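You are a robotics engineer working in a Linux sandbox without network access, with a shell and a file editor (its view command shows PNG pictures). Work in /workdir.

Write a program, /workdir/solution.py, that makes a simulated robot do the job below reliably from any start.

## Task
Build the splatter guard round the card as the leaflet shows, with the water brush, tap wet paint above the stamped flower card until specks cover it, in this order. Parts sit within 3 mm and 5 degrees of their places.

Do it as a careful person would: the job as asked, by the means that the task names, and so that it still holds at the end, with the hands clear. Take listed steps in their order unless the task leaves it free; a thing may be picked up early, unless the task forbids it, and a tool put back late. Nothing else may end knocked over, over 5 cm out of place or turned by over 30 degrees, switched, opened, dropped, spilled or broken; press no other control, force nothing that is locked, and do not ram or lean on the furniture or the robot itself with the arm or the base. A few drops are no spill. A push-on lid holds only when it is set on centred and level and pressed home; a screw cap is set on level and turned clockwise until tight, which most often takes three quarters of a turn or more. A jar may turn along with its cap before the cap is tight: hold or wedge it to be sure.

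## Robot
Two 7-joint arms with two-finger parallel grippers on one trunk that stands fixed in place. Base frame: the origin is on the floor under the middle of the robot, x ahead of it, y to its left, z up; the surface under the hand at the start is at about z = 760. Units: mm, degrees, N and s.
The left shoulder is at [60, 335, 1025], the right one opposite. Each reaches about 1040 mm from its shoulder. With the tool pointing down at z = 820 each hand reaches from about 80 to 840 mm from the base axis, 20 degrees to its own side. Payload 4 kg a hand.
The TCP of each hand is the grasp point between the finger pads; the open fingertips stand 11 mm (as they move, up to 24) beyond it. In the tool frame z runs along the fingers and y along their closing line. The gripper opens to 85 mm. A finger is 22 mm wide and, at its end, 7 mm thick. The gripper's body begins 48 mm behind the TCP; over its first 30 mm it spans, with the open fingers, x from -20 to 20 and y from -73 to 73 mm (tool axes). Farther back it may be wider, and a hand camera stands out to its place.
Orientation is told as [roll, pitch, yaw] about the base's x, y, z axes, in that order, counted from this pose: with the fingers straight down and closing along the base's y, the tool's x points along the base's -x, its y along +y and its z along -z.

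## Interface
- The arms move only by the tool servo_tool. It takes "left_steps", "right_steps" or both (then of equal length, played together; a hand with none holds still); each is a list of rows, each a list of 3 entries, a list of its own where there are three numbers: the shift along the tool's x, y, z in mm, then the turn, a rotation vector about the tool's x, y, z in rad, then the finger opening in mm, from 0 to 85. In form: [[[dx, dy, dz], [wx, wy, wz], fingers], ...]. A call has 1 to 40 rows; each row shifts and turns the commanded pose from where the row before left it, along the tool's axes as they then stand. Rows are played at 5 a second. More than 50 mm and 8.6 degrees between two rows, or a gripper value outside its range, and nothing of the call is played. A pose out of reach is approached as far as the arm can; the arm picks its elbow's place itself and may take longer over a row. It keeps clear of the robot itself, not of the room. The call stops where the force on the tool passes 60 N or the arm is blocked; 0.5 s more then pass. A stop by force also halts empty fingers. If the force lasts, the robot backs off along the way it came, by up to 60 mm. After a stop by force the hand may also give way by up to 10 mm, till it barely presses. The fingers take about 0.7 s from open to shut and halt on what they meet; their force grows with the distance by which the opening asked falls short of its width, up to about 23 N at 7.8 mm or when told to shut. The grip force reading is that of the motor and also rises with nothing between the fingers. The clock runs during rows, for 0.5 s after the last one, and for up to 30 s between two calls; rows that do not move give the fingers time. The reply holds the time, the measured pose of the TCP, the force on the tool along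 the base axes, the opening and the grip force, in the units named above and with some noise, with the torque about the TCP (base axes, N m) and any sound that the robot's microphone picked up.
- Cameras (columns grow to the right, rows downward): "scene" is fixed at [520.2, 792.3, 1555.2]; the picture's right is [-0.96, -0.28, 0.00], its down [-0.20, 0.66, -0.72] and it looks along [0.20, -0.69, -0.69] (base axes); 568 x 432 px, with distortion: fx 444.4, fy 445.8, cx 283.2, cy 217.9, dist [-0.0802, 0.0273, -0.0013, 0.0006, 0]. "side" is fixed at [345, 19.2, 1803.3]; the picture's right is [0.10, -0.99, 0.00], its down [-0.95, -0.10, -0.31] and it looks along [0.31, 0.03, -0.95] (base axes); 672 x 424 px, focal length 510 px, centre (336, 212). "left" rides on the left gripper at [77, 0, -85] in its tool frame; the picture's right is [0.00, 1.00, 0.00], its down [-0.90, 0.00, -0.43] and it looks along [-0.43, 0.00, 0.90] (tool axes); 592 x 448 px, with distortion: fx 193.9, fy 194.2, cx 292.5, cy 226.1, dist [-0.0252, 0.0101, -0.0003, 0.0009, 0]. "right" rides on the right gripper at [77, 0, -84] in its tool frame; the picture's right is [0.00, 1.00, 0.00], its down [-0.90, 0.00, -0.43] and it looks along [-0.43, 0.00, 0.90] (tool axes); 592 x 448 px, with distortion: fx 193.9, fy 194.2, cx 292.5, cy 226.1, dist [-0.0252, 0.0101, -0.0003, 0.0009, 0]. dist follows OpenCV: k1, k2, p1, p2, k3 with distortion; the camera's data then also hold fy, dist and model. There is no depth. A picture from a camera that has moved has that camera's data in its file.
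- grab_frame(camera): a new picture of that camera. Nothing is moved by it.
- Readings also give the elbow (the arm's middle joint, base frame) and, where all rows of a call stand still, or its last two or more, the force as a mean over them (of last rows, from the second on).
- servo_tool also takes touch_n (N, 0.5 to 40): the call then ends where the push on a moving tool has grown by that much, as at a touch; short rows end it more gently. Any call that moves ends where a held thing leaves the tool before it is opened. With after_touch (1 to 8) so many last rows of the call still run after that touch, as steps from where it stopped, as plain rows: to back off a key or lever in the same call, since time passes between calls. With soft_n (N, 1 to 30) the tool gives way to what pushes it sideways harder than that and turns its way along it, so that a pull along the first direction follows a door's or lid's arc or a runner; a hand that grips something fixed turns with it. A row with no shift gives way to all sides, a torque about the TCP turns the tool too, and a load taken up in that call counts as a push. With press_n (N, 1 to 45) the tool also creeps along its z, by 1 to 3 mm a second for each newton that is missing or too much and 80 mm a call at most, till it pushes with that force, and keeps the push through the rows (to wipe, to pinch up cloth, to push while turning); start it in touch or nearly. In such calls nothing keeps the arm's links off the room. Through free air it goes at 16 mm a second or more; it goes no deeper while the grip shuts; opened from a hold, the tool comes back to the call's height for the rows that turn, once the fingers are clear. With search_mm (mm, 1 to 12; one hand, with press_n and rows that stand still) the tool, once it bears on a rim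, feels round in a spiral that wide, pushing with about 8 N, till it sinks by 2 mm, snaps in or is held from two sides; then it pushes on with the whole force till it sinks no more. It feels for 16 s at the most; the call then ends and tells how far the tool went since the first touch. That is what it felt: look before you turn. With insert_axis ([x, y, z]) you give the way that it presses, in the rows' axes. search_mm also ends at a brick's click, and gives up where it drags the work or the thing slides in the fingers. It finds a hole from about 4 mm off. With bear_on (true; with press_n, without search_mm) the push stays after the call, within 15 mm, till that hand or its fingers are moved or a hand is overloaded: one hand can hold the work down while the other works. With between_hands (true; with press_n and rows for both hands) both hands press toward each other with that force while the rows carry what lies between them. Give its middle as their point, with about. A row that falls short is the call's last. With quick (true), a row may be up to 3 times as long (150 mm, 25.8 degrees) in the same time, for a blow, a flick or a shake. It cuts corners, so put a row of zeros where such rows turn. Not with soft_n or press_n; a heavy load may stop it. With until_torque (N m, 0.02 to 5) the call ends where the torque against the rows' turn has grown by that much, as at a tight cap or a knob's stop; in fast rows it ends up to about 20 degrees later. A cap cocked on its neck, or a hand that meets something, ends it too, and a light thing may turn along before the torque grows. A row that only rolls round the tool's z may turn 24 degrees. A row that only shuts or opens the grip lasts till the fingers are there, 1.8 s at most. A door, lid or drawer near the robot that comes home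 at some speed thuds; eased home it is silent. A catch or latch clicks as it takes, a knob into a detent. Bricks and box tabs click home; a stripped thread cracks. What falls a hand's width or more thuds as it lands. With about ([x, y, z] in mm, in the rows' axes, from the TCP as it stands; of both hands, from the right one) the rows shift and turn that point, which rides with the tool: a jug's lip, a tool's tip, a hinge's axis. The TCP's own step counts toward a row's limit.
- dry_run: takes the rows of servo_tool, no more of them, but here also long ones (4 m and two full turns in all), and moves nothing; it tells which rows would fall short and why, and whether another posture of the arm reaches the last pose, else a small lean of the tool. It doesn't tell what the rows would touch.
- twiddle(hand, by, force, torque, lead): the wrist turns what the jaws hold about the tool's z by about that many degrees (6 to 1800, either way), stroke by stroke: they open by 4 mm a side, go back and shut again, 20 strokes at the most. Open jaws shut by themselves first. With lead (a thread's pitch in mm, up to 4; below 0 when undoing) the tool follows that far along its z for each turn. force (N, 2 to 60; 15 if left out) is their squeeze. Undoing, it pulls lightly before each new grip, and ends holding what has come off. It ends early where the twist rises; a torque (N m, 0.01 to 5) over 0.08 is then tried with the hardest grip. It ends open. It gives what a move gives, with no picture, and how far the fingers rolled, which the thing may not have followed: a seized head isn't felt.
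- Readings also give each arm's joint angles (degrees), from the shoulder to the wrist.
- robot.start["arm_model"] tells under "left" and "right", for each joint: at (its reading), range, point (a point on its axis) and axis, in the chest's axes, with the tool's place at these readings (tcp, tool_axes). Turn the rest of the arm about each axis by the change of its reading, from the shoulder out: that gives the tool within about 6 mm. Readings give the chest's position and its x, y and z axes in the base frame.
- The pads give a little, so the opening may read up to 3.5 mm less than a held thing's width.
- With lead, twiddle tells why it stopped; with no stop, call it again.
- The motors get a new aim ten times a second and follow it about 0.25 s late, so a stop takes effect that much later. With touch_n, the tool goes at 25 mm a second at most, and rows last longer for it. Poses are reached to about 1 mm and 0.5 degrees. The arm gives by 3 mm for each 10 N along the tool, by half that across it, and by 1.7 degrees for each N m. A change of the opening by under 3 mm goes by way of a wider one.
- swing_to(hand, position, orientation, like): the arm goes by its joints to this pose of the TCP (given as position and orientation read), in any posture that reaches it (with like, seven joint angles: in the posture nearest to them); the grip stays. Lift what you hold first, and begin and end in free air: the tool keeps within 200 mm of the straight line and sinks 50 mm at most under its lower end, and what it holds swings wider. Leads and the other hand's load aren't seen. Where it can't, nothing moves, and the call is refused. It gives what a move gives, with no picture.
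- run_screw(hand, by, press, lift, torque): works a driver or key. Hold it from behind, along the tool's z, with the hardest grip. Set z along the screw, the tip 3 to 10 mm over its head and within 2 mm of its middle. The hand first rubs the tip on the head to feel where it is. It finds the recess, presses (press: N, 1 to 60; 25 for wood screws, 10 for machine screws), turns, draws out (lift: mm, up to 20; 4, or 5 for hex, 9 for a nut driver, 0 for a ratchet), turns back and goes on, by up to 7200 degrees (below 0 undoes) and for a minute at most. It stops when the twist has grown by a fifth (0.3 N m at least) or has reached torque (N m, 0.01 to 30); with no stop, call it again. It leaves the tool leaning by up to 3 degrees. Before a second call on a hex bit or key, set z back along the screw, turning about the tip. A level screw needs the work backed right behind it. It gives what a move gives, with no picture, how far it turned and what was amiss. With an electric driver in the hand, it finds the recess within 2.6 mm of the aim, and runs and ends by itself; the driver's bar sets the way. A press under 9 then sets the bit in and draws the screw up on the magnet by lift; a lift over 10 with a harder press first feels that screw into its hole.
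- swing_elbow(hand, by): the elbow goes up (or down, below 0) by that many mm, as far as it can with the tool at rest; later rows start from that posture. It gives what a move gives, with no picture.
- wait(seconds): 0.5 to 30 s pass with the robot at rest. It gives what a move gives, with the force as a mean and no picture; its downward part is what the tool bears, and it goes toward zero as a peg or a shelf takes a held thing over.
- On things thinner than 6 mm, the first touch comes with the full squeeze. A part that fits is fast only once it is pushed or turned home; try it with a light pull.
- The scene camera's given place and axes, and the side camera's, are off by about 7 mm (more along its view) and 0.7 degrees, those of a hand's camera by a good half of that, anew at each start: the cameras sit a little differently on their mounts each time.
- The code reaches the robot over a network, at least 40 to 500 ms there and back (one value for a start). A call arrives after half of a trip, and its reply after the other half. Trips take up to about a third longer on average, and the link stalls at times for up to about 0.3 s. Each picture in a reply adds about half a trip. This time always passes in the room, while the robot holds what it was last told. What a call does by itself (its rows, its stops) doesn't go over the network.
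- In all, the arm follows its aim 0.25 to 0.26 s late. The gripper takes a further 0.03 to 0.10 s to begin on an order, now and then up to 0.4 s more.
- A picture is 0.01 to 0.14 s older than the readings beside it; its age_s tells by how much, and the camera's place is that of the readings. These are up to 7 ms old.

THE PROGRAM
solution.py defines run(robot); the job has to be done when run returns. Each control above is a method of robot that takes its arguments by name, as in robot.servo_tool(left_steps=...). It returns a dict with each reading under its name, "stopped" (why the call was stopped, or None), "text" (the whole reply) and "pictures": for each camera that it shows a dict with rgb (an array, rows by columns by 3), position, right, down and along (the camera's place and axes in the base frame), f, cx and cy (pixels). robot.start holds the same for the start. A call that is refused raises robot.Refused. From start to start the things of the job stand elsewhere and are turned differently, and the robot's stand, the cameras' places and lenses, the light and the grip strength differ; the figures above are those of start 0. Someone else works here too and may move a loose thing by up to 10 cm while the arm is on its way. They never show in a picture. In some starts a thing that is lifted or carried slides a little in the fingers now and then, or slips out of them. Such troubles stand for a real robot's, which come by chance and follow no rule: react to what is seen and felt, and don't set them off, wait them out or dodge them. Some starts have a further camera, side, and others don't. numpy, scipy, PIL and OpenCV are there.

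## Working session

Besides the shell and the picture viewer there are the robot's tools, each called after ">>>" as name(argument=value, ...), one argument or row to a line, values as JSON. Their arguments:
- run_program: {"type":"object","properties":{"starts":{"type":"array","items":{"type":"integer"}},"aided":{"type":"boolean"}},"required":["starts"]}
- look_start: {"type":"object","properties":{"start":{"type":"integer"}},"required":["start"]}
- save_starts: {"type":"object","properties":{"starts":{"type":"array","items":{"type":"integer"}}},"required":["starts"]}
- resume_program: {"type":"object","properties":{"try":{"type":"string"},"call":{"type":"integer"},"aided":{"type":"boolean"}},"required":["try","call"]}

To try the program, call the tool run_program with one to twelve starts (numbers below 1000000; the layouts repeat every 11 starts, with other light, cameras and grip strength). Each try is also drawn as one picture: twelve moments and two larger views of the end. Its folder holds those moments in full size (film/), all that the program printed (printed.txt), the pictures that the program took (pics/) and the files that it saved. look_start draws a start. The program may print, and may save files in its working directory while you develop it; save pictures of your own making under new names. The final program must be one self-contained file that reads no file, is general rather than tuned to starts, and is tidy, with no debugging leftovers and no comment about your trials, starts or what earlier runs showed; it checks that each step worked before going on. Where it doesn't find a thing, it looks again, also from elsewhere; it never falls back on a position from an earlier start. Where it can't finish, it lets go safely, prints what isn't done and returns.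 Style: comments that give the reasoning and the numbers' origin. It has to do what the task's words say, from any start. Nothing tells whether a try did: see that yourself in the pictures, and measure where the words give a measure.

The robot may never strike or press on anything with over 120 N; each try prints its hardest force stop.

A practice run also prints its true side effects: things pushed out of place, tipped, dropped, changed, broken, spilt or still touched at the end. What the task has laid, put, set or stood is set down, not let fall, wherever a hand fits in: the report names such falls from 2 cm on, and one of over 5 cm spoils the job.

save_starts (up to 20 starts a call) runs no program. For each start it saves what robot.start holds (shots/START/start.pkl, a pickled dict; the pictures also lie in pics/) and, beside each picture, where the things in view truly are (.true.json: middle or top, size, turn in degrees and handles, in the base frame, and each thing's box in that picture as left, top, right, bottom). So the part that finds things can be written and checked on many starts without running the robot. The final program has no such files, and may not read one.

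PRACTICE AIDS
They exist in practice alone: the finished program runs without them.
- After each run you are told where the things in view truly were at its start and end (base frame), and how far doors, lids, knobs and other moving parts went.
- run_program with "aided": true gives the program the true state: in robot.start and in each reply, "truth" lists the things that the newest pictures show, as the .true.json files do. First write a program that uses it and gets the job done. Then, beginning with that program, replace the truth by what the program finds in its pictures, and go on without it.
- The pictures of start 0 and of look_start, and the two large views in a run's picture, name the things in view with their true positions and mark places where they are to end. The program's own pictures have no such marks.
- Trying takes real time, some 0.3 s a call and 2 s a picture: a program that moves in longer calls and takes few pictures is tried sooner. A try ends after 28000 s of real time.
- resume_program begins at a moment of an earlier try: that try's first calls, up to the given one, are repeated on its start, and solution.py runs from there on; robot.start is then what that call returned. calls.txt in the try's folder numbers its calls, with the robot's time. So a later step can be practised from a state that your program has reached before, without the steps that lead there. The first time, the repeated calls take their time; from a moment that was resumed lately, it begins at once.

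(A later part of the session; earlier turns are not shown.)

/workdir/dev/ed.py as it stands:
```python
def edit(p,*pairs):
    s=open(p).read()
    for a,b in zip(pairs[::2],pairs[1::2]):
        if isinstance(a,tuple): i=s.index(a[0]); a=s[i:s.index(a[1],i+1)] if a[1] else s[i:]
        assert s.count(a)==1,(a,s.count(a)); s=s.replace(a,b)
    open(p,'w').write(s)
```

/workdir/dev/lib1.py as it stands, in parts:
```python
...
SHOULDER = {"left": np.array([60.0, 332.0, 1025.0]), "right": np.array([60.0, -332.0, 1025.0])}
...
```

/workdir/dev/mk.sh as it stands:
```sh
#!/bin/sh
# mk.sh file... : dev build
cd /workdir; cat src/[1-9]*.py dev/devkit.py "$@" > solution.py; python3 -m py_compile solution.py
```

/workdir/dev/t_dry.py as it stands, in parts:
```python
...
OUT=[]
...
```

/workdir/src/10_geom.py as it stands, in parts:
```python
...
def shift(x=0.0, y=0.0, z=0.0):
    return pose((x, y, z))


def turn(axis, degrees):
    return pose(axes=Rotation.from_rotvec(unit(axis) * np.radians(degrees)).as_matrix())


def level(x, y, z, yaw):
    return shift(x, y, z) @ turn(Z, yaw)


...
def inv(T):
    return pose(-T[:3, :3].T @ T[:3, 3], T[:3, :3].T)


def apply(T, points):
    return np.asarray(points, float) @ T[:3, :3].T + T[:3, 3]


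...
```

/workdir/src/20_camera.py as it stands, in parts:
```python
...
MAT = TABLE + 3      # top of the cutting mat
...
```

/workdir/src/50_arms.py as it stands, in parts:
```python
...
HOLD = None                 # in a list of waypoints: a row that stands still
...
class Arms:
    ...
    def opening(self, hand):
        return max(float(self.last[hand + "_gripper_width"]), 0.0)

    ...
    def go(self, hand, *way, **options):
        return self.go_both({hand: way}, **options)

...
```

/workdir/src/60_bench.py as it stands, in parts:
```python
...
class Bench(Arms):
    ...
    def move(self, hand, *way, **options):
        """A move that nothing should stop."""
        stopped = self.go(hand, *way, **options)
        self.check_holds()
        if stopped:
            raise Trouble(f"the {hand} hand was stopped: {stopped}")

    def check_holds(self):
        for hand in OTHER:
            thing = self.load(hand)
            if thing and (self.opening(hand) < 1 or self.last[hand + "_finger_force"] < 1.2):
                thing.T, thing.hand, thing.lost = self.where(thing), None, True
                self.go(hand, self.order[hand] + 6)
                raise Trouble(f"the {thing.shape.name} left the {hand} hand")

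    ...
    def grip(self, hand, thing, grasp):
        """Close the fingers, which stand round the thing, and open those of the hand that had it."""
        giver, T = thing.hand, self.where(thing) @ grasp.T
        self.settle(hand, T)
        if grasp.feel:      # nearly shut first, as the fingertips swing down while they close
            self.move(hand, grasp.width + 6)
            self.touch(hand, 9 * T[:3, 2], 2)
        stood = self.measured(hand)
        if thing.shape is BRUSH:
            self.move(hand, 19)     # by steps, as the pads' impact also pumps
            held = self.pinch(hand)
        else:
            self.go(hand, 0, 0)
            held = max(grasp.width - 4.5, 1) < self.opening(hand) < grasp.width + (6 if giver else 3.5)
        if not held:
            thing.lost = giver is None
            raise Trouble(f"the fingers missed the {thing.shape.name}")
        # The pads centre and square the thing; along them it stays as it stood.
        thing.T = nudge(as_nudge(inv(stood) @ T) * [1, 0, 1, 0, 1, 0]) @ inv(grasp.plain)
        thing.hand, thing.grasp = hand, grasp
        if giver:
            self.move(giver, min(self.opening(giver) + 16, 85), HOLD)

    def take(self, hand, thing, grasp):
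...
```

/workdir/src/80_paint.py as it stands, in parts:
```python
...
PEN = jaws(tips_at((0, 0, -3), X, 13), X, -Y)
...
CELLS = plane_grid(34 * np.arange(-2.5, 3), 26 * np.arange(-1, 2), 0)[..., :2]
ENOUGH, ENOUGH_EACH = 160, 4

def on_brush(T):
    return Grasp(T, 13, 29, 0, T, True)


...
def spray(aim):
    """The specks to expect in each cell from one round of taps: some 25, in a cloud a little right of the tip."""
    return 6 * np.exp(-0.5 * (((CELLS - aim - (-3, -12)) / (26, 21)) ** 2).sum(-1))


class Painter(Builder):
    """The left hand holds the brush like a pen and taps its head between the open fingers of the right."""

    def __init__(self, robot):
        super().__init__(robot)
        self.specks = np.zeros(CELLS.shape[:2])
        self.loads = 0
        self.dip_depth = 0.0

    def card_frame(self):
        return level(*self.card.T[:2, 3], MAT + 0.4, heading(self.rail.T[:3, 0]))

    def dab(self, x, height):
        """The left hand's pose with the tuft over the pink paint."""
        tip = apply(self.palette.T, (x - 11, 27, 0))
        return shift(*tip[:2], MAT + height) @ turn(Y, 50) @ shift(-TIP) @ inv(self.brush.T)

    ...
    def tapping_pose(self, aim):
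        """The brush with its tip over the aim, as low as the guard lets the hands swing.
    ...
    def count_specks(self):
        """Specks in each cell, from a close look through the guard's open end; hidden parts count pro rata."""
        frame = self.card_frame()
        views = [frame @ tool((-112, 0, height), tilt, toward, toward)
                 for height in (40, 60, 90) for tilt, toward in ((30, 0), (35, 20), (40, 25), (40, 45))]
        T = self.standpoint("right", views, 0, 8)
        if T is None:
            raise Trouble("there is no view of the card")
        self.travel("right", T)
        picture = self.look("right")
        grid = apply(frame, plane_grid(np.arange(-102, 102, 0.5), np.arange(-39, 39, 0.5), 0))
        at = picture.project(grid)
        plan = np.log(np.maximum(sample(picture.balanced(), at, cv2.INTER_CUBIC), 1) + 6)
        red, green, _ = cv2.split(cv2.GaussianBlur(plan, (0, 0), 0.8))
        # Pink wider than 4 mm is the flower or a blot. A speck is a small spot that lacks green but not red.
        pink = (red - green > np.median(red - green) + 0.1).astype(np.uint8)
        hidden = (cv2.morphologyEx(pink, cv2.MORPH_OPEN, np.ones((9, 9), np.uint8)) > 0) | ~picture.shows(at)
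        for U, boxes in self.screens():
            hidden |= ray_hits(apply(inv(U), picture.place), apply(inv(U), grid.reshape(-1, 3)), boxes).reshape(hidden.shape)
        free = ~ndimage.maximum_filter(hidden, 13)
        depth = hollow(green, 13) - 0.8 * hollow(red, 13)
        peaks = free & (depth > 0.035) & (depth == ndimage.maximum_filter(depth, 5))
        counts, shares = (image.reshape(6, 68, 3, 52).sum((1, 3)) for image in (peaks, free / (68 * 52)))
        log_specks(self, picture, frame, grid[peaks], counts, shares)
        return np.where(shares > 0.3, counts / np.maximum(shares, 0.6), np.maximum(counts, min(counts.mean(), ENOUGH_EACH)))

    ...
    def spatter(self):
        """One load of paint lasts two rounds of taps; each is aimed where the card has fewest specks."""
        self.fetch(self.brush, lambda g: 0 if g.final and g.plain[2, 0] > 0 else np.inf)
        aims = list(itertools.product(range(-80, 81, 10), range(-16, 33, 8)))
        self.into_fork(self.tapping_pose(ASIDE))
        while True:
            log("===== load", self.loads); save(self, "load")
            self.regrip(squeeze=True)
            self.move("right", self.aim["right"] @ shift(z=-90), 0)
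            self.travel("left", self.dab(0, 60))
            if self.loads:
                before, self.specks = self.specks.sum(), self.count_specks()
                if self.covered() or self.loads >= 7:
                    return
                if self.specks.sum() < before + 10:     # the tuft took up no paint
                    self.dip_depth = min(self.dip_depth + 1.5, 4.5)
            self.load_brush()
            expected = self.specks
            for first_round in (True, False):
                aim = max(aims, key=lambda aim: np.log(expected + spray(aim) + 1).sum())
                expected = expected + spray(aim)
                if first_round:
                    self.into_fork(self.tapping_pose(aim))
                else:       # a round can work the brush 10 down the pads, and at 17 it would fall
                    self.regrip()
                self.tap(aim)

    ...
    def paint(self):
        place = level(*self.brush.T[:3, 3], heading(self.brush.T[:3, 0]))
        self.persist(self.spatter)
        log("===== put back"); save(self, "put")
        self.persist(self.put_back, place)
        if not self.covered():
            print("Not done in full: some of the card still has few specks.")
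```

View /workdir/view/a.png

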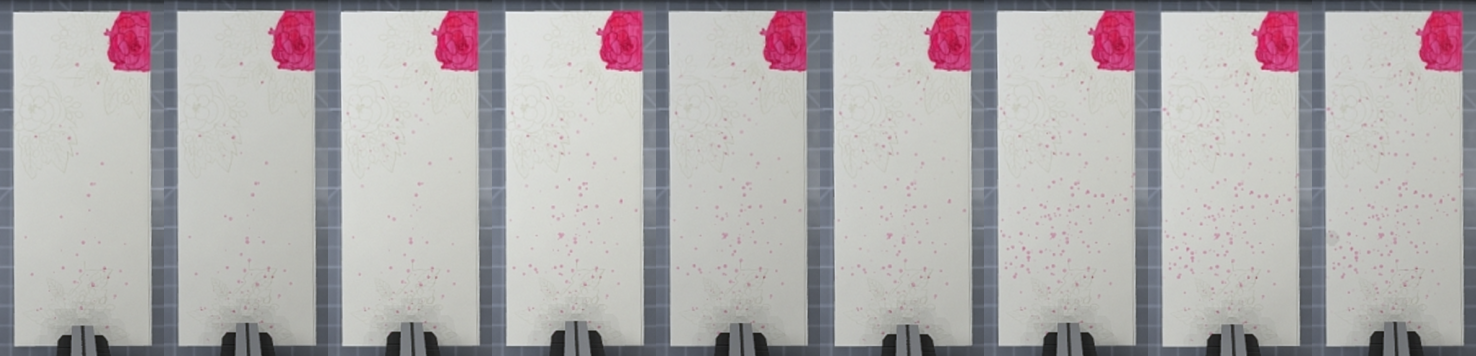

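```bash
cd /workdir && python3 - <<'EOF'
exec(open('dev/ed.py').read())
edit('src/80_paint.py',
('    """The specks to expect in each cell','\n\nclass Painter'),'''    """The specks to expect in each cell from one round of taps: some 25, in a slanting cloud 21 short of the tip."""
    return 6 * np.exp(-0.5 * (((CELLS - aim - (-21, 0)) @ turn(Z, -36)[:2, :2] / (33, 18)) ** 2).sum(-1))
''',
'ENOUGH, ENOUGH_EACH = 160, 4','ENOUGH, ENOUGH_EACH = 160, 3',
'''        """The left hand's pose with the tuft over the pink paint."""''','''        """The left hand's pose with the tuft over the pink paint: steep enough for the well, and with the wrist bent."""''',
'shift(*tip[:2], MAT + height) @ turn(Y, 50) @','level(*tip[:2], MAT + height, -35) @ turn(Y, 65) @',
'counts / np.maximum(shares, 0.6)','counts / np.maximum(shares, 0.45)',
'''        aims = list(itertools.product(range(-80, 81, 10), range(-16, 33, 8)))
''','''        aims = [aim for aim in itertools.product(range(-70, 101, 10), range(-24, 25, 8))
                if np.linalg.norm(apply(self.card_frame(), (*aim, 150)) - SHOULDER["right"]) < 1005]
''')
edit('src/60_bench.py','''            self.move(giver, min(self.opening(giver) + 16, 85), HOLD)
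''','''            self.go(giver, min(self.opening(giver) + 16, 85), HOLD)     # a thing that settles may be told as lost
            self.check_holds()
''')
EOF
cat dev/t_dry.py; cat dev/main_f.py
```

```text
exec(open('/workdir/dev/common.py').read())
import traceback
sh={x.name:x for x in list(globals().values()) if isinstance(x,Shape)}
OUT=[]
def log(*a):
    if a[0]=='plan': OUT.append(f'| {a[1][:5]} {a[2]:.1f}/{len(a[3])}')
    elif 'tight' in a[0]: OUT.append(f'TIGHT {a[1]} {a[2]:.0f} {[f.name for f in traceback.extract_stack()[-5:-2]]}')
    elif 'tap pose' in a[0]: OUT.append(f'{a[1]}h{a[2]}')
    elif 'MISHAP' in a[0]: OUT.append(f'MISHAP {a[1]} {[f.name for f in traceback.extract_tb(a[1].__traceback__)]}')
def save(*a): pass
true_error=true_thing=true_brush=log_specks=save
class R:
    class Refused(Exception): pass
    def __init__(s,read,pic): s.start=s.read=dict(read,stopped=None,text=''); s.pic=pic; s.T={h:readpose(read,h) for h in OTHER}; s.t=0; s.pics=0; s.worst=0
    def servo_tool(s,**k):
        r=s.read=dict(s.read)
        for h in OTHER:
            for d,w,g in k.get(h+'_steps',[]):
                assert np.linalg.norm(d)<=50*(3 if k.get('quick') else 1) and np.degrees(np.linalg.norm(w))<=8.6*(3 if k.get('quick') else 1)
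                s.T[h]=s.T[h]@nudge(np.r_[d,np.degrees(w)]); r[h+'_gripper_width']=max(g,s.j.w[h])
            q=strain(h,s.T[h])
            if q>1.0 and h+'_steps' in k and q>s.worst: s.worst=q; OUT.append(f'strain {h} {q:.1f}')
            r[h+'_position']=s.T[h][:3,3]; r[h+'_orientation']=Rotation.from_matrix(s.T[h][:3,:3]@np.diag([-1,1,-1.])).as_euler('xyz',degrees=True); r[h+'_finger_force']=5.3
            r[h+'_joint angles']=USUAL_POSTURE
        s.t+=1+.2*max(len(k.get(h+'_steps',[])) for h in OTHER)
        return r
    def grab_frame(s,camera): s.pics+=1; return {'pictures':{camera:s.pic}}
class D(Painter):
    w={'left':0,'right':0}
    def inspect(s,*a): pass
    confirm=inspect
    def resync(s,h): s.aim[h]=s.measured(h); s.twist[h]=unwound(h,s.aim[h])
    def see_guard(s): s.watch(); return [s.look(h) for h in OTHER]
    def sits(s,name,t,p): t.T=s.seat_of(name); s.robot.worst=0; return True
    def grip(s,h,t,g,*a): s.w[h]=g.width; super().grip(h,t,g,*a); s.w[OTHER[h]]=0
    def count_specks(s): super().count_specks(); return s.specks+sum(spray(a) for a in s.aims[-2:])
    def tap(s,aim): s.aims=getattr(s,'aims',[])+[aim]; super().tap(aim); s.brush.T=shift(-3)@s.brush.T
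for n in map(int,sys.argv[1:]):
    d=pickle.load(open(sorted(glob.glob(f'/workdir/runs/052_start{n}/p*.pkl'))[-1],'rb'))
    r=R(d['read'],list(d['pictures'].values())[0]); s=r.j=D(r); OUT.clear(); t0=time.time()
    for nm,T in pickle.load(open(f'/workdir/runs/052_start{n}/things.pkl','rb')): s.add(sh[nm],T)
    s.rail,s.card,s.palette,s.brush,s.board=s.things[:5]; s.home=s.rail.T=level(*s.rail.T[:2,3],777,0); s.add(LEAFLET,s.home@BEHIND_RAIL); s.brush.T=s.home@level(-166,-163,-7.5,180); s.palette.T=s.home@level(-156,256,1,-55)
    s.mishaps=s.checked=24
    try: s.build(); s.paint(); s.build()
    except Exception: print(traceback.format_exc()[-700:])
    print(n,' '.join(OUT),f'== {r.t:.0f}s {r.pics} pics cpu {time.time()-t0:.0f}',flush=True)
import traceback
_run=run
def run(robot):
    try: _run(Spy(robot))
    except Exception: log(traceback.format_exc()); raise
```

```bash
cd /workdir && sed -i 's/^true_error=true_thing=true_brush=log_specks=save/true_error=true_thing=true_brush=log_specks=save; nozzle_shift=lambda *a:0./' dev/t_dry.py && cat > /tmp/t_h.py <<'EOF'
import sys; sys.argv=['x','11','14']
exec(open('/workdir/dev/t_dry.py').read())
s.brush.hand='left'; s.brush.T=inv(PEN); s.brush.grasp=on_brush(PEN)
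for y in range(24,-25,-16):
    OUT.clear()
    for x in range(-70,101,10): s.tapping_pose((x,y))
    print(y,[int(o.split('h')[1]) for o in OUT])
EOF
time python3 /tmp/t_h.py
```

```text
11 | post 0.1/1 | post 0.1/1 | short 2.2/2 | long  0.2/1 | long  0.2/1 | brace 7.6/3 | rod 0.7/1 | brush 2.8/2 (-40, 125)h130 (-40, 125)h130 (20, 0)h160 (20, 0)h160 (-40, 125)h130 (80, 8)h140 (-40, 125)h130 (-40, 0)h140 (-40, 0)h140 (-40, 125)h130 (70, 0)h140 (-40, 125)h130 (-40, -8)h140 (-40, -8)h140 (-40, 125)h130 (10, 0)h160 (-40, 125)h130 (90, 8)h135 (90, 8)h135 (-40, 125)h130 (-40, -8)h140 (-40, 125)h130 | brush 2.7/2 TIGHT right -2 ['put_back', 'set_down', 'travel'] == 711s 91 pics cpu 23
14 | post 2.9/2 | post 0.3/1 | short 2.2/2 | long  0.1/1 | long  0.2/1 | brace 5.1/2 TIGHT left -1 ['next_part', 'set_in', 'travel'] | rod 1.0/1 | brush 2.4/2 (-40, 125)h130 (-40, 125)h130 (20, 0)h175 (20, 0)h175 (-40, 125)h130 (80, 8)h150 (-40, 125)h130 (-40, 0)h140 (-40, 0)h140 (-40, 125)h130 (70, 0)h155 (-40, 125)h130 (-40, -8)h140 (-40, -8)h140 (-40, 125)h130 (10, 0)h170 (-40, 125)h130 (90, 8)h145 (90, 8)h145 (-40, 125)h130 (-40, -8)h140 (-40, 125)h130 | brush 2.4/2 TIGHT right -3 ['put_back', 'set_down', 'travel'] == 701s 91 pics cpu 17
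24 [130, 135, 155, 165, 165, 165, 165, 165, 170, 175, 175, 170, 165, 160, 160, 160, 160, 160]
8 [130, 130, 130, 140, 160, 165, 165, 165, 170, 175, 175, 170, 165, 160, 155, 150, 145, 140]
-8 [130, 130, 130, 140, 160, 165, 165, 165, 170, 175, 175, 170, 165, 160, 155, 150, 145, 140]
-24 [130, 130, 130, 140, 160, 165, 165, 165, 170, 175, 175, 170, 165, 165, 160, 155, 150, 150]/workdir/src/60_bench.py:353: UserWarning: Gimbal lock detected. Setting third angle to zero since it is not possible to uniquely determine all angles.
  for hand, grasp in self.plan(thing, ends, last):

real	0m42.871s
user	0m43.524s
sys	0m0.822s
```

```bash
cd /workdir && dev/mk.sh dev/main_f.py && python3 dev/lint.py | grep -v unused; df -h /workdir | tail -1; free -m
```

```text
unknown self attrs {'HEADINGS'}
/dev/vda        252G  5.4G   76G   7% /
               total        used        free      shared  buff/cache   available
Mem:            3984         396        3386          13         436        3588
Swap:              0           0           0
```

>>> run_program(
  starts=[132,133,134,136,138,140,142,107,111],
  aided=true,
)

```text
start 132: the program ran to its end; ended at 1070 s after 513 calls; force stops 0; side effects: none; picture: runs/072_start132/film.png
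truly, at the start (base frame, mm): grooved post middle [617.0, -103.0, 812.0], turned -90.0 degrees; long guard panel middle [691.0, 15.0, 805.0], turned 0.0 degrees; grooved post middle [618.0, -248.0, 801.0], turned -38.0 degrees; long guard panel middle [691.0, -23.0, 805.0], turned 0.0 degrees; short guard panel middle [687.0, -61.0, 798.0], turned 0.0 degrees; wooden guard brace middle [687.0, -150.0, 774.0], turned 0.0 degrees; wooden tapping rod middle [687.0, -186.0, 786.0], turned -90.0 degrees; water brush middle [710.0, 116.0, 770.0], turned 90.0 degrees; stamped flower card middle [743.0, 278.0, 763.0], its own corners [[635.0, 322.0, 763.0], [636.0, 233.0, 763.0], [852.0, 235.0, 763.0], [851.0, 323.0, 763.0]], 100% lying open; water brush head middle [640.0, 116.0, 770.0], turned 90.0 degrees; small project board middle [687.0, -85.0, 773.0], turned -90.0 degrees; cutting mat middle [801.0, 350.0, 761.0], turned -90.0 degrees; porcelain palette middle [720.0, 535.0, 771.0], turned -55.0 degrees
truly, at the end (base frame, mm): grooved post middle [876.0, 359.0, 808.0], turned 1.0 degrees; long guard panel middle [765.0, 359.0, 799.0], turned 0.0 degrees; grooved post middle [876.0, 199.0, 808.0], turned 1.0 degrees; long guard panel middle [765.0, 199.0, 799.0], turned 0.0 degrees; short guard panel middle [876.0, 279.0, 806.0], turned 90.0 degrees; wooden guard brace middle [876.0, 279.0, 842.0], turned 90.0 degrees; wooden tapping rod middle [695.0, 279.0, 823.0], turned 180.0 degrees; water brush middle [710.0, 112.0, 770.0], turned 90.0 degrees; stamped flower card middle [743.0, 278.0, 763.0], its own corners [[635.0, 322.0, 763.0], [636.0, 233.0, 763.0], [852.0, 235.0, 763.0], [851.0, 324.0, 763.0]], 100% lying open; water brush head middle [640.0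, 113.0, 770.0], turned 90.0 degrees; water brush tuft middle [609.0, 113.0, 770.0], turned to 0.0 degrees (shut 0.0, open 65.0); cutting mat middle [801.0, 350.0, 761.0], turned -90.0 degrees; green guard rail middle [876.0, 279.0, 770.0], turned -90.0 degrees; rinse jar middle [900.0, -50.0, 801.0], turned -90.0 degrees; brush cover middle [956.0, 94.0, 771.0], turned 20.0 degrees; small project board middle [687.0, -85.0, 773.0], turned -90.0 degrees
truly, parts that move: water brush tuft turns from 0 (shut) to 65 (open) degrees: 0 at the start, 0 to 0.2 on the way, 0 at the end; heat tool switch slides from 0 (shut) to 8 (open) mm: 0 at the start, 0 to 0 on the way, 0 at the end; black lamp head turns from 0 (shut) to 35 (open) degrees: -0 at the start, -0 to -0 on the way, -0 at the end
Done: finding the things.
Done: building the guard.
Mishap: the hands were held up: out of reach.
Done: spattering the card.
Done: the last check of the guard.

start 133: the program ran to its end; ended at 850 s after 426 calls; force stops 0; side effects: none; picture: runs/072_start133/film.png
truly, at the start (base frame, mm): grooved post middle [741.0, -101.0, 774.0], turned -85.0 degrees; long guard panel middle [596.0, 8.0, 805.0], turned 0.0 degrees; grooved post middle [607.0, -244.0, 801.0], turned 145.0 degrees; long guard panel middle [595.0, -30.0, 805.0], turned 0.0 degrees; short guard panel middle [591.0, -68.0, 798.0], turned 0.0 degrees; wooden guard brace middle [591.0, -158.0, 774.0], turned 0.0 degrees; wooden tapping rod middle [591.0, -193.0, 786.0], turned -90.0 degrees; water brush middle [610.0, 116.0, 770.0], turned 90.0 degrees; stamped flower card middle [643.0, 278.0, 763.0], its own corners [[535.0, 322.0, 763.0], [536.0, 233.0, 763.0], [752.0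, 235.0, 763.0], [751.0, 323.0, 763.0]], 100% lying open; water brush head middle [540.0, 116.0, 770.0], turned 90.0 degrees; small project board middle [591.0, -92.0, 773.0], turned -90.0 degrees; sponge middle [745.0, -325.0, 776.0]; paper towel middle [775.0, -180.0, 760.0], its own corners [[721.0, -119.0, 760.0], [710.0, -229.0, 760.0], [829.0, -241.0, 760.0], [840.0, -132.0, 760.0]], 100% lying open; cutting mat middle [701.0, 350.0, 761.0], turned -90.0 degrees; green guard rail middle [776.0, 279.0, 770.0], turned -90.0 degrees; rinse jar middle [800.0, -50.0, 801.0], turned -90.0 degrees
truly, at the end (base frame, mm): grooved post middle [776.0, 359.0, 808.0], turned -90.0 degrees; long guard panel middle [665.0, 358.0, 799.0], turned 0.0 degrees; grooved post middle [776.0, 199.0, 808.0], turned -179.0 degrees; long guard panel middle [666.0, 198.0, 799.0], turned 0.0 degrees; short guard panel middle [776.0, 280.0, 806.0], turned 90.0 degrees; wooden guard brace middle [776.0, 280.0, 842.0], turned 90.0 degrees; wooden tapping rod middle [596.0, 277.0, 823.0], turned 0.0 degrees; water brush middle [469.0, 242.0, 770.0], turned 24.0 degrees; stamped flower card middle [643.0, 278.0, 763.0], its own corners [[535.0, 321.0, 763.0], [536.0, 233.0, 763.0], [752.0, 235.0, 763.0], [751.0, 324.0, 763.0]], 100% lying open; small project board middle [591.0, -93.0, 773.0], turned -90.0 degrees; porcelain palette middle [620.0, 535.0, 771.0], turned -55.0 degrees; water brush head middle [497.0, 178.0, 770.0], turned 24.0 degrees; rinse jar middle [800.0, -50.0, 801.0], turned -90.0 degrees; paper towel middle [775.0, -180.0, 760.0], its own corners [[721.0, -119.0, 760.0], [710.0, -229.0, 760.0], [829.0, -241.0, 760.0], [840.0, -132.0, 760.0]], 100% lying open; cutting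 mat middle [701.0, 350.0, 761.0], turned -90.0 degrees; pink ink pad lid middle [762.0, 845.0, 774.0], turned -87.0 degrees
truly, parts that move: water brush tuft turns from 0 (shut) to 65 (open) degrees: 0 at the start, 0 to 0.2 on the way, 0.2 at the end; white lamp head turns from 0 (shut) to 35 (open) degrees: -0 at the start, -0 to -0 on the way, -0 at the end
Done: finding the things.
Mishap: the brace left the left hand.
Mishap: the left hand has no clear way.
Mishap: the left hand has no clear way.
Mishap: the left hand has no clear way.
Mishap: the brace left the right hand.
Done: building the guard.
Mishap: the fingers missed the brush.
Mishap: the brush left the left hand.
Giving up: the brush is not to be found. Not done: spattering the card, the last check of the guard.

start 134: the program ran to its end; ended at 922 s after 481 calls; force stops 0; side effects: none; picture: runs/072_start134/film.png
truly, at the start (base frame, mm): grooved post middle [470.0, -250.0, 778.0], turned 117.0 degrees; long guard panel middle [625.0, -93.0, 805.0], turned -1.0 degrees; grooved post middle [603.0, -244.0, 783.0], turned -79.0 degrees; long guard panel middle [625.0, -131.0, 805.0], turned -1.0 degrees; short guard panel middle [620.0, -169.0, 798.0], turned -1.0 degrees; wooden guard brace middle [618.0, -405.0, 765.0], turned 169.0 degrees; wooden tapping rod middle [619.0, -293.0, 786.0], turned -91.0 degrees; water brush middle [660.0, 16.0, 770.0], turned 90.0 degrees; stamped flower card middle [693.0, 179.0, 763.0], its own corners [[585.0, 222.0, 763.0], [586.0, 133.0, 763.0], [802.0, 135.0, 763.0], [801.0, 224.0, 763.0]], 100% lying open; water brush head middle [590.0, 16.0, 770.0], turned 90.0 degrees; small project board middle [620.0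, -193.0, 773.0], turned -91.0 degrees; cutting mat middle [751.0, 250.0, 761.0], turned -90.0 degrees; sponge middle [795.0, -425.0, 776.0]; green guard rail middle [826.0, 179.0, 770.0], turned -90.0 degrees; porcelain palette middle [670.0, 435.0, 771.0], turned -55.0 degrees; paper towel middle [825.0, -280.0, 760.0], its own corners [[771.0, -219.0, 760.0], [760.0, -328.0, 760.0], [879.0, -341.0, 760.0], [890.0, -232.0, 760.0]], 100% lying open
truly, at the end (base frame, mm): grooved post middle [826.0, 99.0, 808.0], turned -179.0 degrees; long guard panel middle [714.0, 259.0, 799.0], turned 0.0 degrees; grooved post middle [825.0, 259.0, 808.0], turned 180.0 degrees; long guard panel middle [715.0, 99.0, 799.0], turned 0.0 degrees; short guard panel middle [825.0, 179.0, 806.0], turned 90.0 degrees; wooden guard brace middle [826.0, 178.0, 842.0], turned -90.0 degrees; wooden tapping rod middle [646.0, 178.0, 823.0], turned -180.0 degrees; water brush middle [661.0, 16.0, 770.0], turned 90.0 degrees; stamped flower card middle [693.0, 179.0, 763.0], its own corners [[585.0, 222.0, 763.0], [586.0, 133.0, 763.0], [802.0, 135.0, 763.0], [801.0, 224.0, 763.0]], 100% lying open; water brush head middle [591.0, 16.0, 770.0], turned 90.0 degrees; cutting mat middle [751.0, 250.0, 761.0], turned -90.0 degrees; water brush tuft middle [559.0, 17.0, 770.0], turned to 0.2 degrees (shut 0.0, open 65.0); green guard rail middle [826.0, 179.0, 770.0], turned -90.0 degrees; rinse jar middle [850.0, -150.0, 801.0], turned -90.0 degrees; brush cover middle [906.0, -6.0, 771.0], turned 20.0 degrees; small project board middle [620.0, -193.0, 773.0], turned -91.0 degrees
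truly, parts that move: water brush tuft turns from 0 (shut) to 65 (open) degrees: 0 at the start, 0 to 0.3 on the way, 0.2 at the end; heat tool switch slides from 0 (shut) to 8 (open) mm: 0 at the start, 0 to 0 on the way, 0 at the end
Done: finding the things.
Done: building the guard.
Done: spattering the card.
Done: the last check of the guard.

start 136: the program ran to its end; ended at 1091 s after 597 calls; force stops 0; side effects: none; picture: runs/072_start136/film.png
truly, at the start (base frame, mm): grooved post middle [552.0, -289.0, 801.0], turned -176.0 degrees; long guard panel middle [627.0, -41.0, 805.0], turned 0.0 degrees; grooved post middle [628.0, -324.0, 801.0], turned 136.0 degrees; long guard panel middle [627.0, -79.0, 805.0], turned 0.0 degrees; short guard panel middle [623.0, -117.0, 798.0], turned 0.0 degrees; wooden guard brace middle [622.0, -206.0, 774.0], turned 0.0 degrees; wooden tapping rod middle [622.0, -241.0, 786.0], turned -90.0 degrees; water brush middle [660.0, 66.0, 770.0], turned 90.0 degrees; stamped flower card middle [693.0, 228.0, 763.0], its own corners [[585.0, 272.0, 763.0], [586.0, 183.0, 763.0], [802.0, 185.0, 763.0], [801.0, 273.0, 763.0]], 100% lying open; water brush head middle [590.0, 66.0, 770.0], turned 90.0 degrees; small project board middle [623.0, -141.0, 773.0], turned -90.0 degrees; cutting mat middle [751.0, 300.0, 761.0], turned -90.0 degrees; green guard rail middle [826.0, 229.0, 770.0], turned -90.0 degrees; sponge middle [795.0, -375.0, 776.0]; porcelain palette middle [670.0, 485.0, 771.0], turned -55.0 degrees
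truly, at the end (base frame, mm): grooved post middle [827.0, 309.0, 808.0], turned -92.0 degrees; long guard panel middle [715.0, 310.0, 799.0], turned 0.0 degrees; grooved post middle [827.0, 149.0, 808.0], turned 180.0 degrees; long guard panel middle [715.0, 149.0, 799.0], turned 0.0 degrees; short guard panel middle [826.0, 229.0, 806.0], turned 90.0 degrees; wooden guard brace middle [826.0, 230.0, 842.0], turned 90.0 degrees; wooden tapping rod middle [646.0, 229.0, 823.0], turned 180.0 degrees; water brush middle [658.0, 66.0, 770.0], turned -90.0 degrees; stamped flower card middle [693.0, 228.0, 763.0], its own corners [[585.0, 272.0, 763.0], [586.0, 183.0, 763.0], [802.0, 185.0, 763.0], [801.0, 274.0, 763.0]], 100% lying open; water brush head middle [588.0, 66.0, 770.0], turned -90.0 degrees; cutting mat middle [751.0, 300.0, 761.0], turned -90.0 degrees; green guard rail middle [826.0, 229.0, 770.0], turned -90.0 degrees; rinse jar middle [850.0, -100.0, 801.0], turned -90.0 degrees; brush cover middle [906.0, 44.0, 771.0], turned 20.0 degrees; small project board middle [623.0, -142.0, 773.0], turned -90.0 degrees; splatter guard leaflet middle [934.0, 310.0, 902.0], turned -90.0 degrees
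truly, parts that move: water brush tuft turns from 0 (shut) to 65 (open) degrees: 0 at the start, -0.4 to 0.1 on the way, 0.1 at the end; heat tool switch slides from 0 (shut) to 8 (open) mm: 0 at the start, 0 to 0 on the way, 0 at the end; spare water brush tuft turns from 0 (shut) to 65 (open) degrees: 0 at the start, 0 to 0 on the way, 0 at the end
Done: finding the things.
Done: building the guard.
Mishap: the brush left the left hand.
Mishap: the hands were held up: out of reach.
Done: spattering the card.
Done: the last check of the guard.

start 138: the program ran to its end; ended at 979 s after 514 calls; force stops 0; side effects: none; picture: runs/072_start138/film.png
truly, at the start (base frame, mm): grooved post middle [547.0, -291.0, 801.0], turned -94.0 degrees; long guard panel middle [588.0, -38.0, 805.0], turned -1.0 degrees; grooved post middle [567.0, -150.0, 810.0], turned -134.0 degrees; long guard panel middle [587.0, -76.0, 805.0], turned -1.0 degrees; short guard panel middle [582.0, -114.0, 798.0], turned -1.0 degrees; wooden guard brace middle [580.0, -203.0, 774.0], turned -1.0 degrees; wooden tapping rod middle [580.0, -239.0, 786.0], turned -91.0 degrees; water brush middle [610.0, 66.0, 770.0], turned 90.0 degrees; stamped flower card middle [643.0, 228.0, 763.0], its own corners [[535.0, 272.0, 763.0], [536.0, 183.0, 763.0], [752.0, 185.0, 763.0], [751.0, 273.0, 763.0]], 100% lying open; small project board middle [582.0, -138.0, 773.0], turned -91.0 degrees; water brush head middle [540.0, 66.0, 770.0], turned 90.0 degrees; sponge middle [745.0, -375.0, 776.0]; paper towel middle [775.0, -230.0, 760.0], its own corners [[721.0, -169.0, 760.0], [710.0, -279.0, 760.0], [829.0, -291.0, 760.0], [840.0, -182.0, 760.0]], 100% lying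 open; rinse jar middle [800.0, -100.0, 801.0], turned -90.0 degrees
truly, at the end (base frame, mm): grooved post middle [776.0, 149.0, 808.0], turned 0.0 degrees; long guard panel middle [665.0, 309.0, 799.0], turned 0.0 degrees; grooved post middle [776.0, 309.0, 808.0], turned -91.0 degrees; long guard panel middle [666.0, 149.0, 799.0], turned 0.0 degrees; short guard panel middle [776.0, 229.0, 806.0], turned 90.0 degrees; wooden guard brace middle [775.0, 228.0, 842.0], turned 90.0 degrees; wooden tapping rod middle [596.0, 228.0, 823.0], turned 1.0 degrees; water brush middle [609.0, 65.0, 770.0], turned 90.0 degrees; stamped flower card middle [643.0, 228.0, 763.0], its own corners [[535.0, 272.0, 763.0], [536.0, 183.0, 763.0], [752.0, 185.0, 763.0], [751.0, 274.0, 763.0]], 100% lying open; water brush head middle [540.0, 66.0, 770.0], turned 90.0 degrees; cutting mat middle [701.0, 300.0, 761.0], turned -90.0 degrees; water brush tuft middle [508.0, 66.0, 769.0], turned to 0.3 degrees (shut 0.0, open 65.0); green guard rail middle [776.0, 229.0, 770.0], turned -90.0 degrees; rinse jar middle [800.0, -100.0, 801.0], turned -90.0 degrees; brush cover middle [856.0, 44.0, 771.0], turned 20.0 degrees; small project board middle [582.0, -138.0, 773.0], turned -91.0 degrees
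truly, parts that move: water brush tuft turns from 0 (shut) to 65 (open) degrees: 0 at the start, -0.1 to 0.3 on the way, 0.3 at the end; white lamp head turns from 0 (shut) to 35 (open) degrees: -0 at the start, -0 to -0 on the way, -0 at the end
Done: finding the things.
Done: building the guard.
Done: spattering the card.
Done: the last check of the guard.

start 140: the program ran to its end; ended at 1008 s after 494 calls; force stops 0; side effects: none; picture: runs/072_start140/film.png
truly, at the start (base frame, mm): grooved post middle [520.0, -169.0, 795.0], turned 9.0 degrees; long guard panel middle [590.0, 1.0, 805.0], turned -2.0 degrees; grooved post middle [669.0, -152.0, 810.0], turned 10.0 degrees; long guard panel middle [589.0, -37.0, 805.0], turned -2.0 degrees; short guard panel middle [583.0, -75.0, 798.0], turned -2.0 degrees; wooden guard brace middle [536.0, -299.0, 765.0], turned -6.0 degrees; wooden tapping rod middle [579.0, -199.0, 786.0], turned -92.0 degrees; water brush middle [610.0, 116.0, 770.0], turned 90.0 degrees; stamped flower card middle [643.0, 279.0, 763.0], its own corners [[535.0, 322.0, 763.0], [536.0, 233.0, 763.0], [752.0, 235.0, 763.0], [751.0, 324.0, 763.0]], 100% lying open; water brush head middle [540.0, 116.0, 770.0], turned 90.0 degrees; cutting mat middle [701.0, 350.0, 761.0], turned -90.0 degrees; small project board middle [582.0, -98.0, 773.0], turned -92.0 degrees; green guard rail middle [776.0, 279.0, 770.0], turned -90.0 degrees; porcelain palette middle [620.0, 535.0, 771.0], turned -55.0 degrees
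truly, at the end (base frame, mm): grooved post middle [776.0, 199.0, 808.0], turned -90.0 degrees; long guard panel middle [666.0, 359.0, 799.0], turned 0.0 degrees; grooved post middle [776.0, 359.0, 808.0], turned 0.0 degrees; long guard panel middle [666.0, 199.0, 799.0], turned 0.0 degrees; short guard panel middle [776.0, 279.0, 806.0], turned 90.0 degrees; wooden guard brace middle [776.0, 279.0, 842.0], turned 90.0 degrees; wooden tapping rod middle [597.0, 279.0, 823.0], turned 0.0 degrees; water brush middle [612.0, 115.0, 770.0], turned 89.0 degrees; stamped flower card middle [643.0, 279.0, 763.0], its own corners [[535.0, 322.0, 763.0], [536.0, 233.0, 763.0], [752.0, 235.0, 763.0], [751.0, 324.0, 763.0]], 100% lying open; water brush head middle [542.0, 116.0, 770.0], turned 89.0 degrees; cutting mat middle [701.0, 350.0, 761.0], turned -90.0 degrees; water brush tuft middle [510.0, 116.0, 770.0], turned to 0.4 degrees (shut 0.0, open 65.0); green guard rail middle [776.0, 279.0, 770.0], turned -90.0 degrees; rinse jar middle [800.0, -50.0, 801.0], turned -90.0 degrees; brush cover middle [856.0, 94.0, 771.0], turned 20.0 degrees; small project board middle [582.0, -98.0, 773.0], turned -92.0 degrees
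truly, parts that move: water brush tuft turns from 0 (shut) to 65 (open) degrees: 0 at the start, 0 to 0.4 on the way, 0.4 at the end; heat tool switch slides from 0 (shut) to 8 (open) mm: 0 at the start, 0 to 0 on the way, 0 at the end
Done: finding the things.
Done: building the guard.
Done: spattering the card.
Done: the last check of the guard.

start 142: the program ran to its end; ended at 994 s after 540 calls; force stops 0; side effects: none; picture: runs/072_start142/film.png
truly, at the start (base frame, mm): grooved post middle [500.0, -216.0, 799.0], turned -10.0 degrees; long guard panel middle [591.0, -35.0, 805.0], turned 0.0 degrees; grooved post middle [657.0, -153.0, 812.0], turned -90.0 degrees; long guard panel middle [591.0, -73.0, 805.0], turned 0.0 degrees; short guard panel middle [587.0, -111.0, 798.0], turned 0.0 degrees; wooden guard brace middle [583.0, -355.0, 765.0], turned -42.0 degrees; wooden tapping rod middle [587.0, -235.0, 786.0], turned -89.0 degrees; water brush middle [610.0, 66.0, 770.0], turned 90.0 degrees; stamped flower card middle [643.0, 228.0, 763.0], its own corners [[535.0, 272.0, 763.0], [536.0, 183.0, 763.0], [752.0, 185.0, 763.0], [751.0, 273.0, 763.0]], 100% lying open; water brush head middle [540.0, 66.0, 770.0], turned 90.0 degrees; cutting mat middle [701.0, 300.0, 761.0], turned -90.0 degrees; green guard rail middle [776.0, 229.0, 770.0], turned -90.0 degrees; small project board middle [587.0, -135.0, 773.0], turned -90.0 degrees; porcelain palette middle [620.0, 485.0, 771.0], turned -55.0 degrees; splatter guard leaflet middle [884.0, 310.0, 902.0], turned -90.0 degrees
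truly, at the end (base frame, mm): grooved post middle [776.0, 149.0, 808.0], turned 90.0 degrees; long guard panel middle [664.0, 309.0, 799.0], turned 0.0 degrees; grooved post middle [776.0, 309.0, 808.0], turned 0.0 degrees; long guard panel middle [664.0, 149.0, 799.0], turned 0.0 degrees; short guard panel middle [776.0, 229.0, 806.0], turned 90.0 degrees; wooden guard brace middle [775.0, 229.0, 842.0], turned 90.0 degrees; wooden tapping rod middle [595.0, 229.0, 823.0], turned 180.0 degrees; water brush middle [610.0, 65.0, 770.0], turned 90.0 degrees; stamped flower card middle [643.0, 228.0, 763.0], its own corners [[535.0, 272.0, 763.0], [536.0, 183.0, 763.0], [752.0, 185.0, 763.0], [751.0, 273.0, 763.0]], 100% lying open; water brush head middle [540.0, 65.0, 770.0], turned 90.0 degrees; cutting mat middle [701.0, 300.0, 761.0], turned -90.0 degrees; water brush tuft middle [509.0, 65.0, 769.0], turned to 0.3 degrees (shut 0.0, open 65.0); green guard rail middle [776.0, 229.0, 770.0], turned -90.0 degrees; rinse jar middle [800.0, -100.0, 801.0], turned -90.0 degrees; brush cover middle [856.0, 44.0, 771.0], turned 20.0 degrees; small project board middle [587.0, -135.0, 773.0], turned -90.0 degrees
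truly, parts that move: water brush tuft turns from 0 (shut) to 65 (open) degrees: 0 at the start, 0 to 0.3 on the way, 0.3 at the end; white lamp head turns from 0 (shut) to 35 (open) degrees: -0 at the start, -0 to -0 on the way, -0 at the end
Done: finding the things.
Done: building the guard.
Mishap: the hands were held up: out of reach.
Done: spattering the card.
Done: the last check of the guard.

start 107: the program ran to its end; ended at 1292 s after 664 calls; force stops 0; side effects: card was pushed out of place; picture: runs/072_start107/film.png
truly, at the start (base frame, mm): grooved post middle [520.0, -170.0, 795.0], turned 9.0 degrees; long guard panel middle [590.0, 1.0, 805.0], turned -2.0 degrees; grooved post middle [669.0, -153.0, 810.0], turned 10.0 degrees; long guard panel middle [589.0, -37.0, 805.0], turned -2.0 degrees; short guard panel middle [583.0, -75.0, 798.0], turned -2.0 degrees; wooden guard brace middle [536.0, -299.0, 765.0], turned -6.0 degrees; wooden tapping rod middle [579.0, -199.0, 786.0], turned -92.0 degrees; water brush middle [610.0, 116.0, 770.0], turned 90.0 degrees; stamped flower card middle [643.0, 278.0, 763.0], its own corners [[535.0, 322.0, 763.0], [536.0, 233.0, 763.0], [752.0, 235.0, 763.0], [751.0, 323.0, 763.0]], 100% lying open; water brush head middle [540.0, 116.0, 770.0], turned 90.0 degrees; small project board middle [582.0, -99.0, 773.0], turned -92.0 degrees; cutting mat middle [701.0, 350.0, 761.0], turned -90.0 degrees; green guard rail middle [776.0, 279.0, 770.0], turned -90.0 degrees; sponge middle [745.0, -325.0, 776.0]; paper towel middle [775.0, -180.0, 760.0], its own corners [[721.0, -119.0, 760.0], [710.0, -229.0, 760.0], [829.0, -241.0, 760.0], [840.0, -132.0, 760.0]], 100% lying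 open; brush cover middle [856.0, 94.0, 771.0], turned 20.0 degrees
truly, at the end (base frame, mm): grooved post middle [776.0, 199.0, 808.0], turned -89.0 degrees; long guard panel middle [664.0, 198.0, 799.0], turned 0.0 degrees; grooved post middle [776.0, 359.0, 808.0], turned 89.0 degrees; long guard panel middle [664.0, 359.0, 799.0], turned 0.0 degrees; short guard panel middle [776.0, 279.0, 806.0], turned 90.0 degrees; wooden guard brace middle [776.0, 279.0, 842.0], turned 90.0 degrees; wooden tapping rod middle [595.0, 279.0, 823.0], turned -180.0 degrees; water brush middle [612.0, 113.0, 770.0], turned 89.0 degrees; stamped flower card middle [584.0, 249.0, 763.0], its own corners [[477.0, 295.0, 763.0], [475.0, 207.0, 763.0], [691.0, 204.0, 763.0], [692.0, 292.0, 763.0]], 100% lying open; water brush head middle [542.0, 114.0, 770.0], turned 89.0 degrees; cutting mat middle [701.0, 350.0, 761.0], turned -90.0 degrees; green guard rail middle [776.0, 279.0, 770.0], turned -90.0 degrees; rinse jar middle [800.0, -50.0, 801.0], turned -90.0 degrees; brush cover middle [856.0, 94.0, 771.0], turned 20.0 degrees; small project board middle [582.0, -99.0, 773.0], turned -92.0 degrees; splatter guard leaflet middle [884.0, 360.0, 902.0], turned -90.0 degrees
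truly, parts that move: water brush tuft turns from 0 (shut) to 65 (open) degrees: 0 at the start, 0 to 0.3 on the way, 0.2 at the end; spare water brush tuft turns from 0 (shut) to 65 (open) degrees: 0 at the start, 0 to 0 on the way, 0 at the end; white lamp head turns from 0 (shut) to 35 (open) degrees: -0 at the start, -0 to -0 on the way, -0 at the end
Done: finding the things.
Mishap: the long panel left the left hand.
Mishap: no hand can get at the long panel.
Done: building the guard.
Mishap: the hands were held up: out of reach.
Not done in full: some of the card still has few specks.
Done: spattering the card.
Done: the last check of the guard.

start 111: the program ran to its end; ended at 1494 s after 689 calls; force stops 0; side effects: none; picture: runs/072_start111/film.png
truly, at the start (base frame, mm): grooved post middle [741.0, -101.0, 774.0], turned -85.0 degrees; long guard panel middle [596.0, 8.0, 805.0], turned 0.0 degrees; grooved post middle [607.0, -244.0, 801.0], turned 145.0 degrees; long guard panel middle [595.0, -30.0, 805.0], turned 0.0 degrees; short guard panel middle [591.0, -68.0, 798.0], turned 0.0 degrees; wooden guard brace middle [591.0, -158.0, 774.0], turned 0.0 degrees; wooden tapping rod middle [591.0, -193.0, 786.0], turned -90.0 degrees; water brush middle [610.0, 116.0, 770.0], turned 90.0 degrees; stamped flower card middle [643.0, 278.0, 763.0], its own corners [[535.0, 322.0, 763.0], [536.0, 233.0, 763.0], [752.0, 235.0, 763.0], [751.0, 323.0, 763.0]], 100% lying open; water brush head middle [540.0, 116.0, 770.0], turned 90.0 degrees; small project board middle [591.0, -92.0, 773.0], turned -90.0 degrees; sponge middle [745.0, -325.0, 776.0]; cutting mat middle [701.0, 350.0, 761.0], turned -90.0 degrees;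 green guard rail middle [776.0, 279.0, 770.0], turned -90.0 degrees; rinse jar middle [800.0, -50.0, 801.0], turned -90.0 degrees; paper towel middle [775.0, -180.0, 760.0], its own corners [[721.0, -119.0, 760.0], [710.0, -229.0, 760.0], [829.0, -241.0, 760.0], [840.0, -132.0, 760.0]], 100% lying open
truly, at the end (base frame, mm): grooved post middle [776.0, 359.0, 808.0], turned -90.0 degrees; long guard panel middle [665.0, 359.0, 799.0], turned 0.0 degrees; grooved post middle [776.0, 199.0, 808.0], turned 179.0 degrees; long guard panel middle [665.0, 199.0, 799.0], turned 0.0 degrees; short guard panel middle [776.0, 278.0, 806.0], turned 90.0 degrees; wooden guard brace middle [776.0, 279.0, 842.0], turned 90.0 degrees; wooden tapping rod middle [596.0, 280.0, 823.0], turned 180.0 degrees; water brush middle [611.0, 115.0, 770.0], turned -91.0 degrees; stamped flower card middle [643.0, 278.0, 763.0], its own corners [[535.0, 322.0, 763.0], [536.0, 233.0, 763.0], [752.0, 235.0, 763.0], [751.0, 323.0, 763.0]], 100% lying open; water brush head middle [541.0, 116.0, 770.0], turned -91.0 degrees; cutting mat middle [701.0, 350.0, 761.0], turned -90.0 degrees; water brush tuft middle [510.0, 116.0, 769.0], turned to 0.3 degrees (shut 0.0, open 65.0); green guard rail middle [776.0, 279.0, 770.0], turned -90.0 degrees; rinse jar middle [800.0, -50.0, 801.0], turned -90.0 degrees; brush cover middle [856.0, 94.0, 771.0], turned 20.0 degrees; small project board middle [591.0, -92.0, 773.0], turned -90.0 degrees
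truly, parts that move: water brush tuft turns from 0 (shut) to 65 (open) degrees: 0 at the start, -0.1 to 0.7 on the way, 0.3 at the end; white lamp head turns from 0 (shut) to 35 (open) degrees: -0 at the start, -0 to -0 on the way, -0 at the end
Done: finding the things.
Done: building the guard.
Mishap: the right arm does not reach.
Mishap: the right arm does not reach.
Mishap: the right arm does not reach.
Mishap: the brush left the left hand.
solution.py:1432: UserWarning: Gimbal lock detected. Setting third angle to zero since it is not possible to uniquely determine all angles.
  for hand, grasp in self.plan(thing, ends, last):
Done: spattering the card.
Done: the last check of the guard.
```

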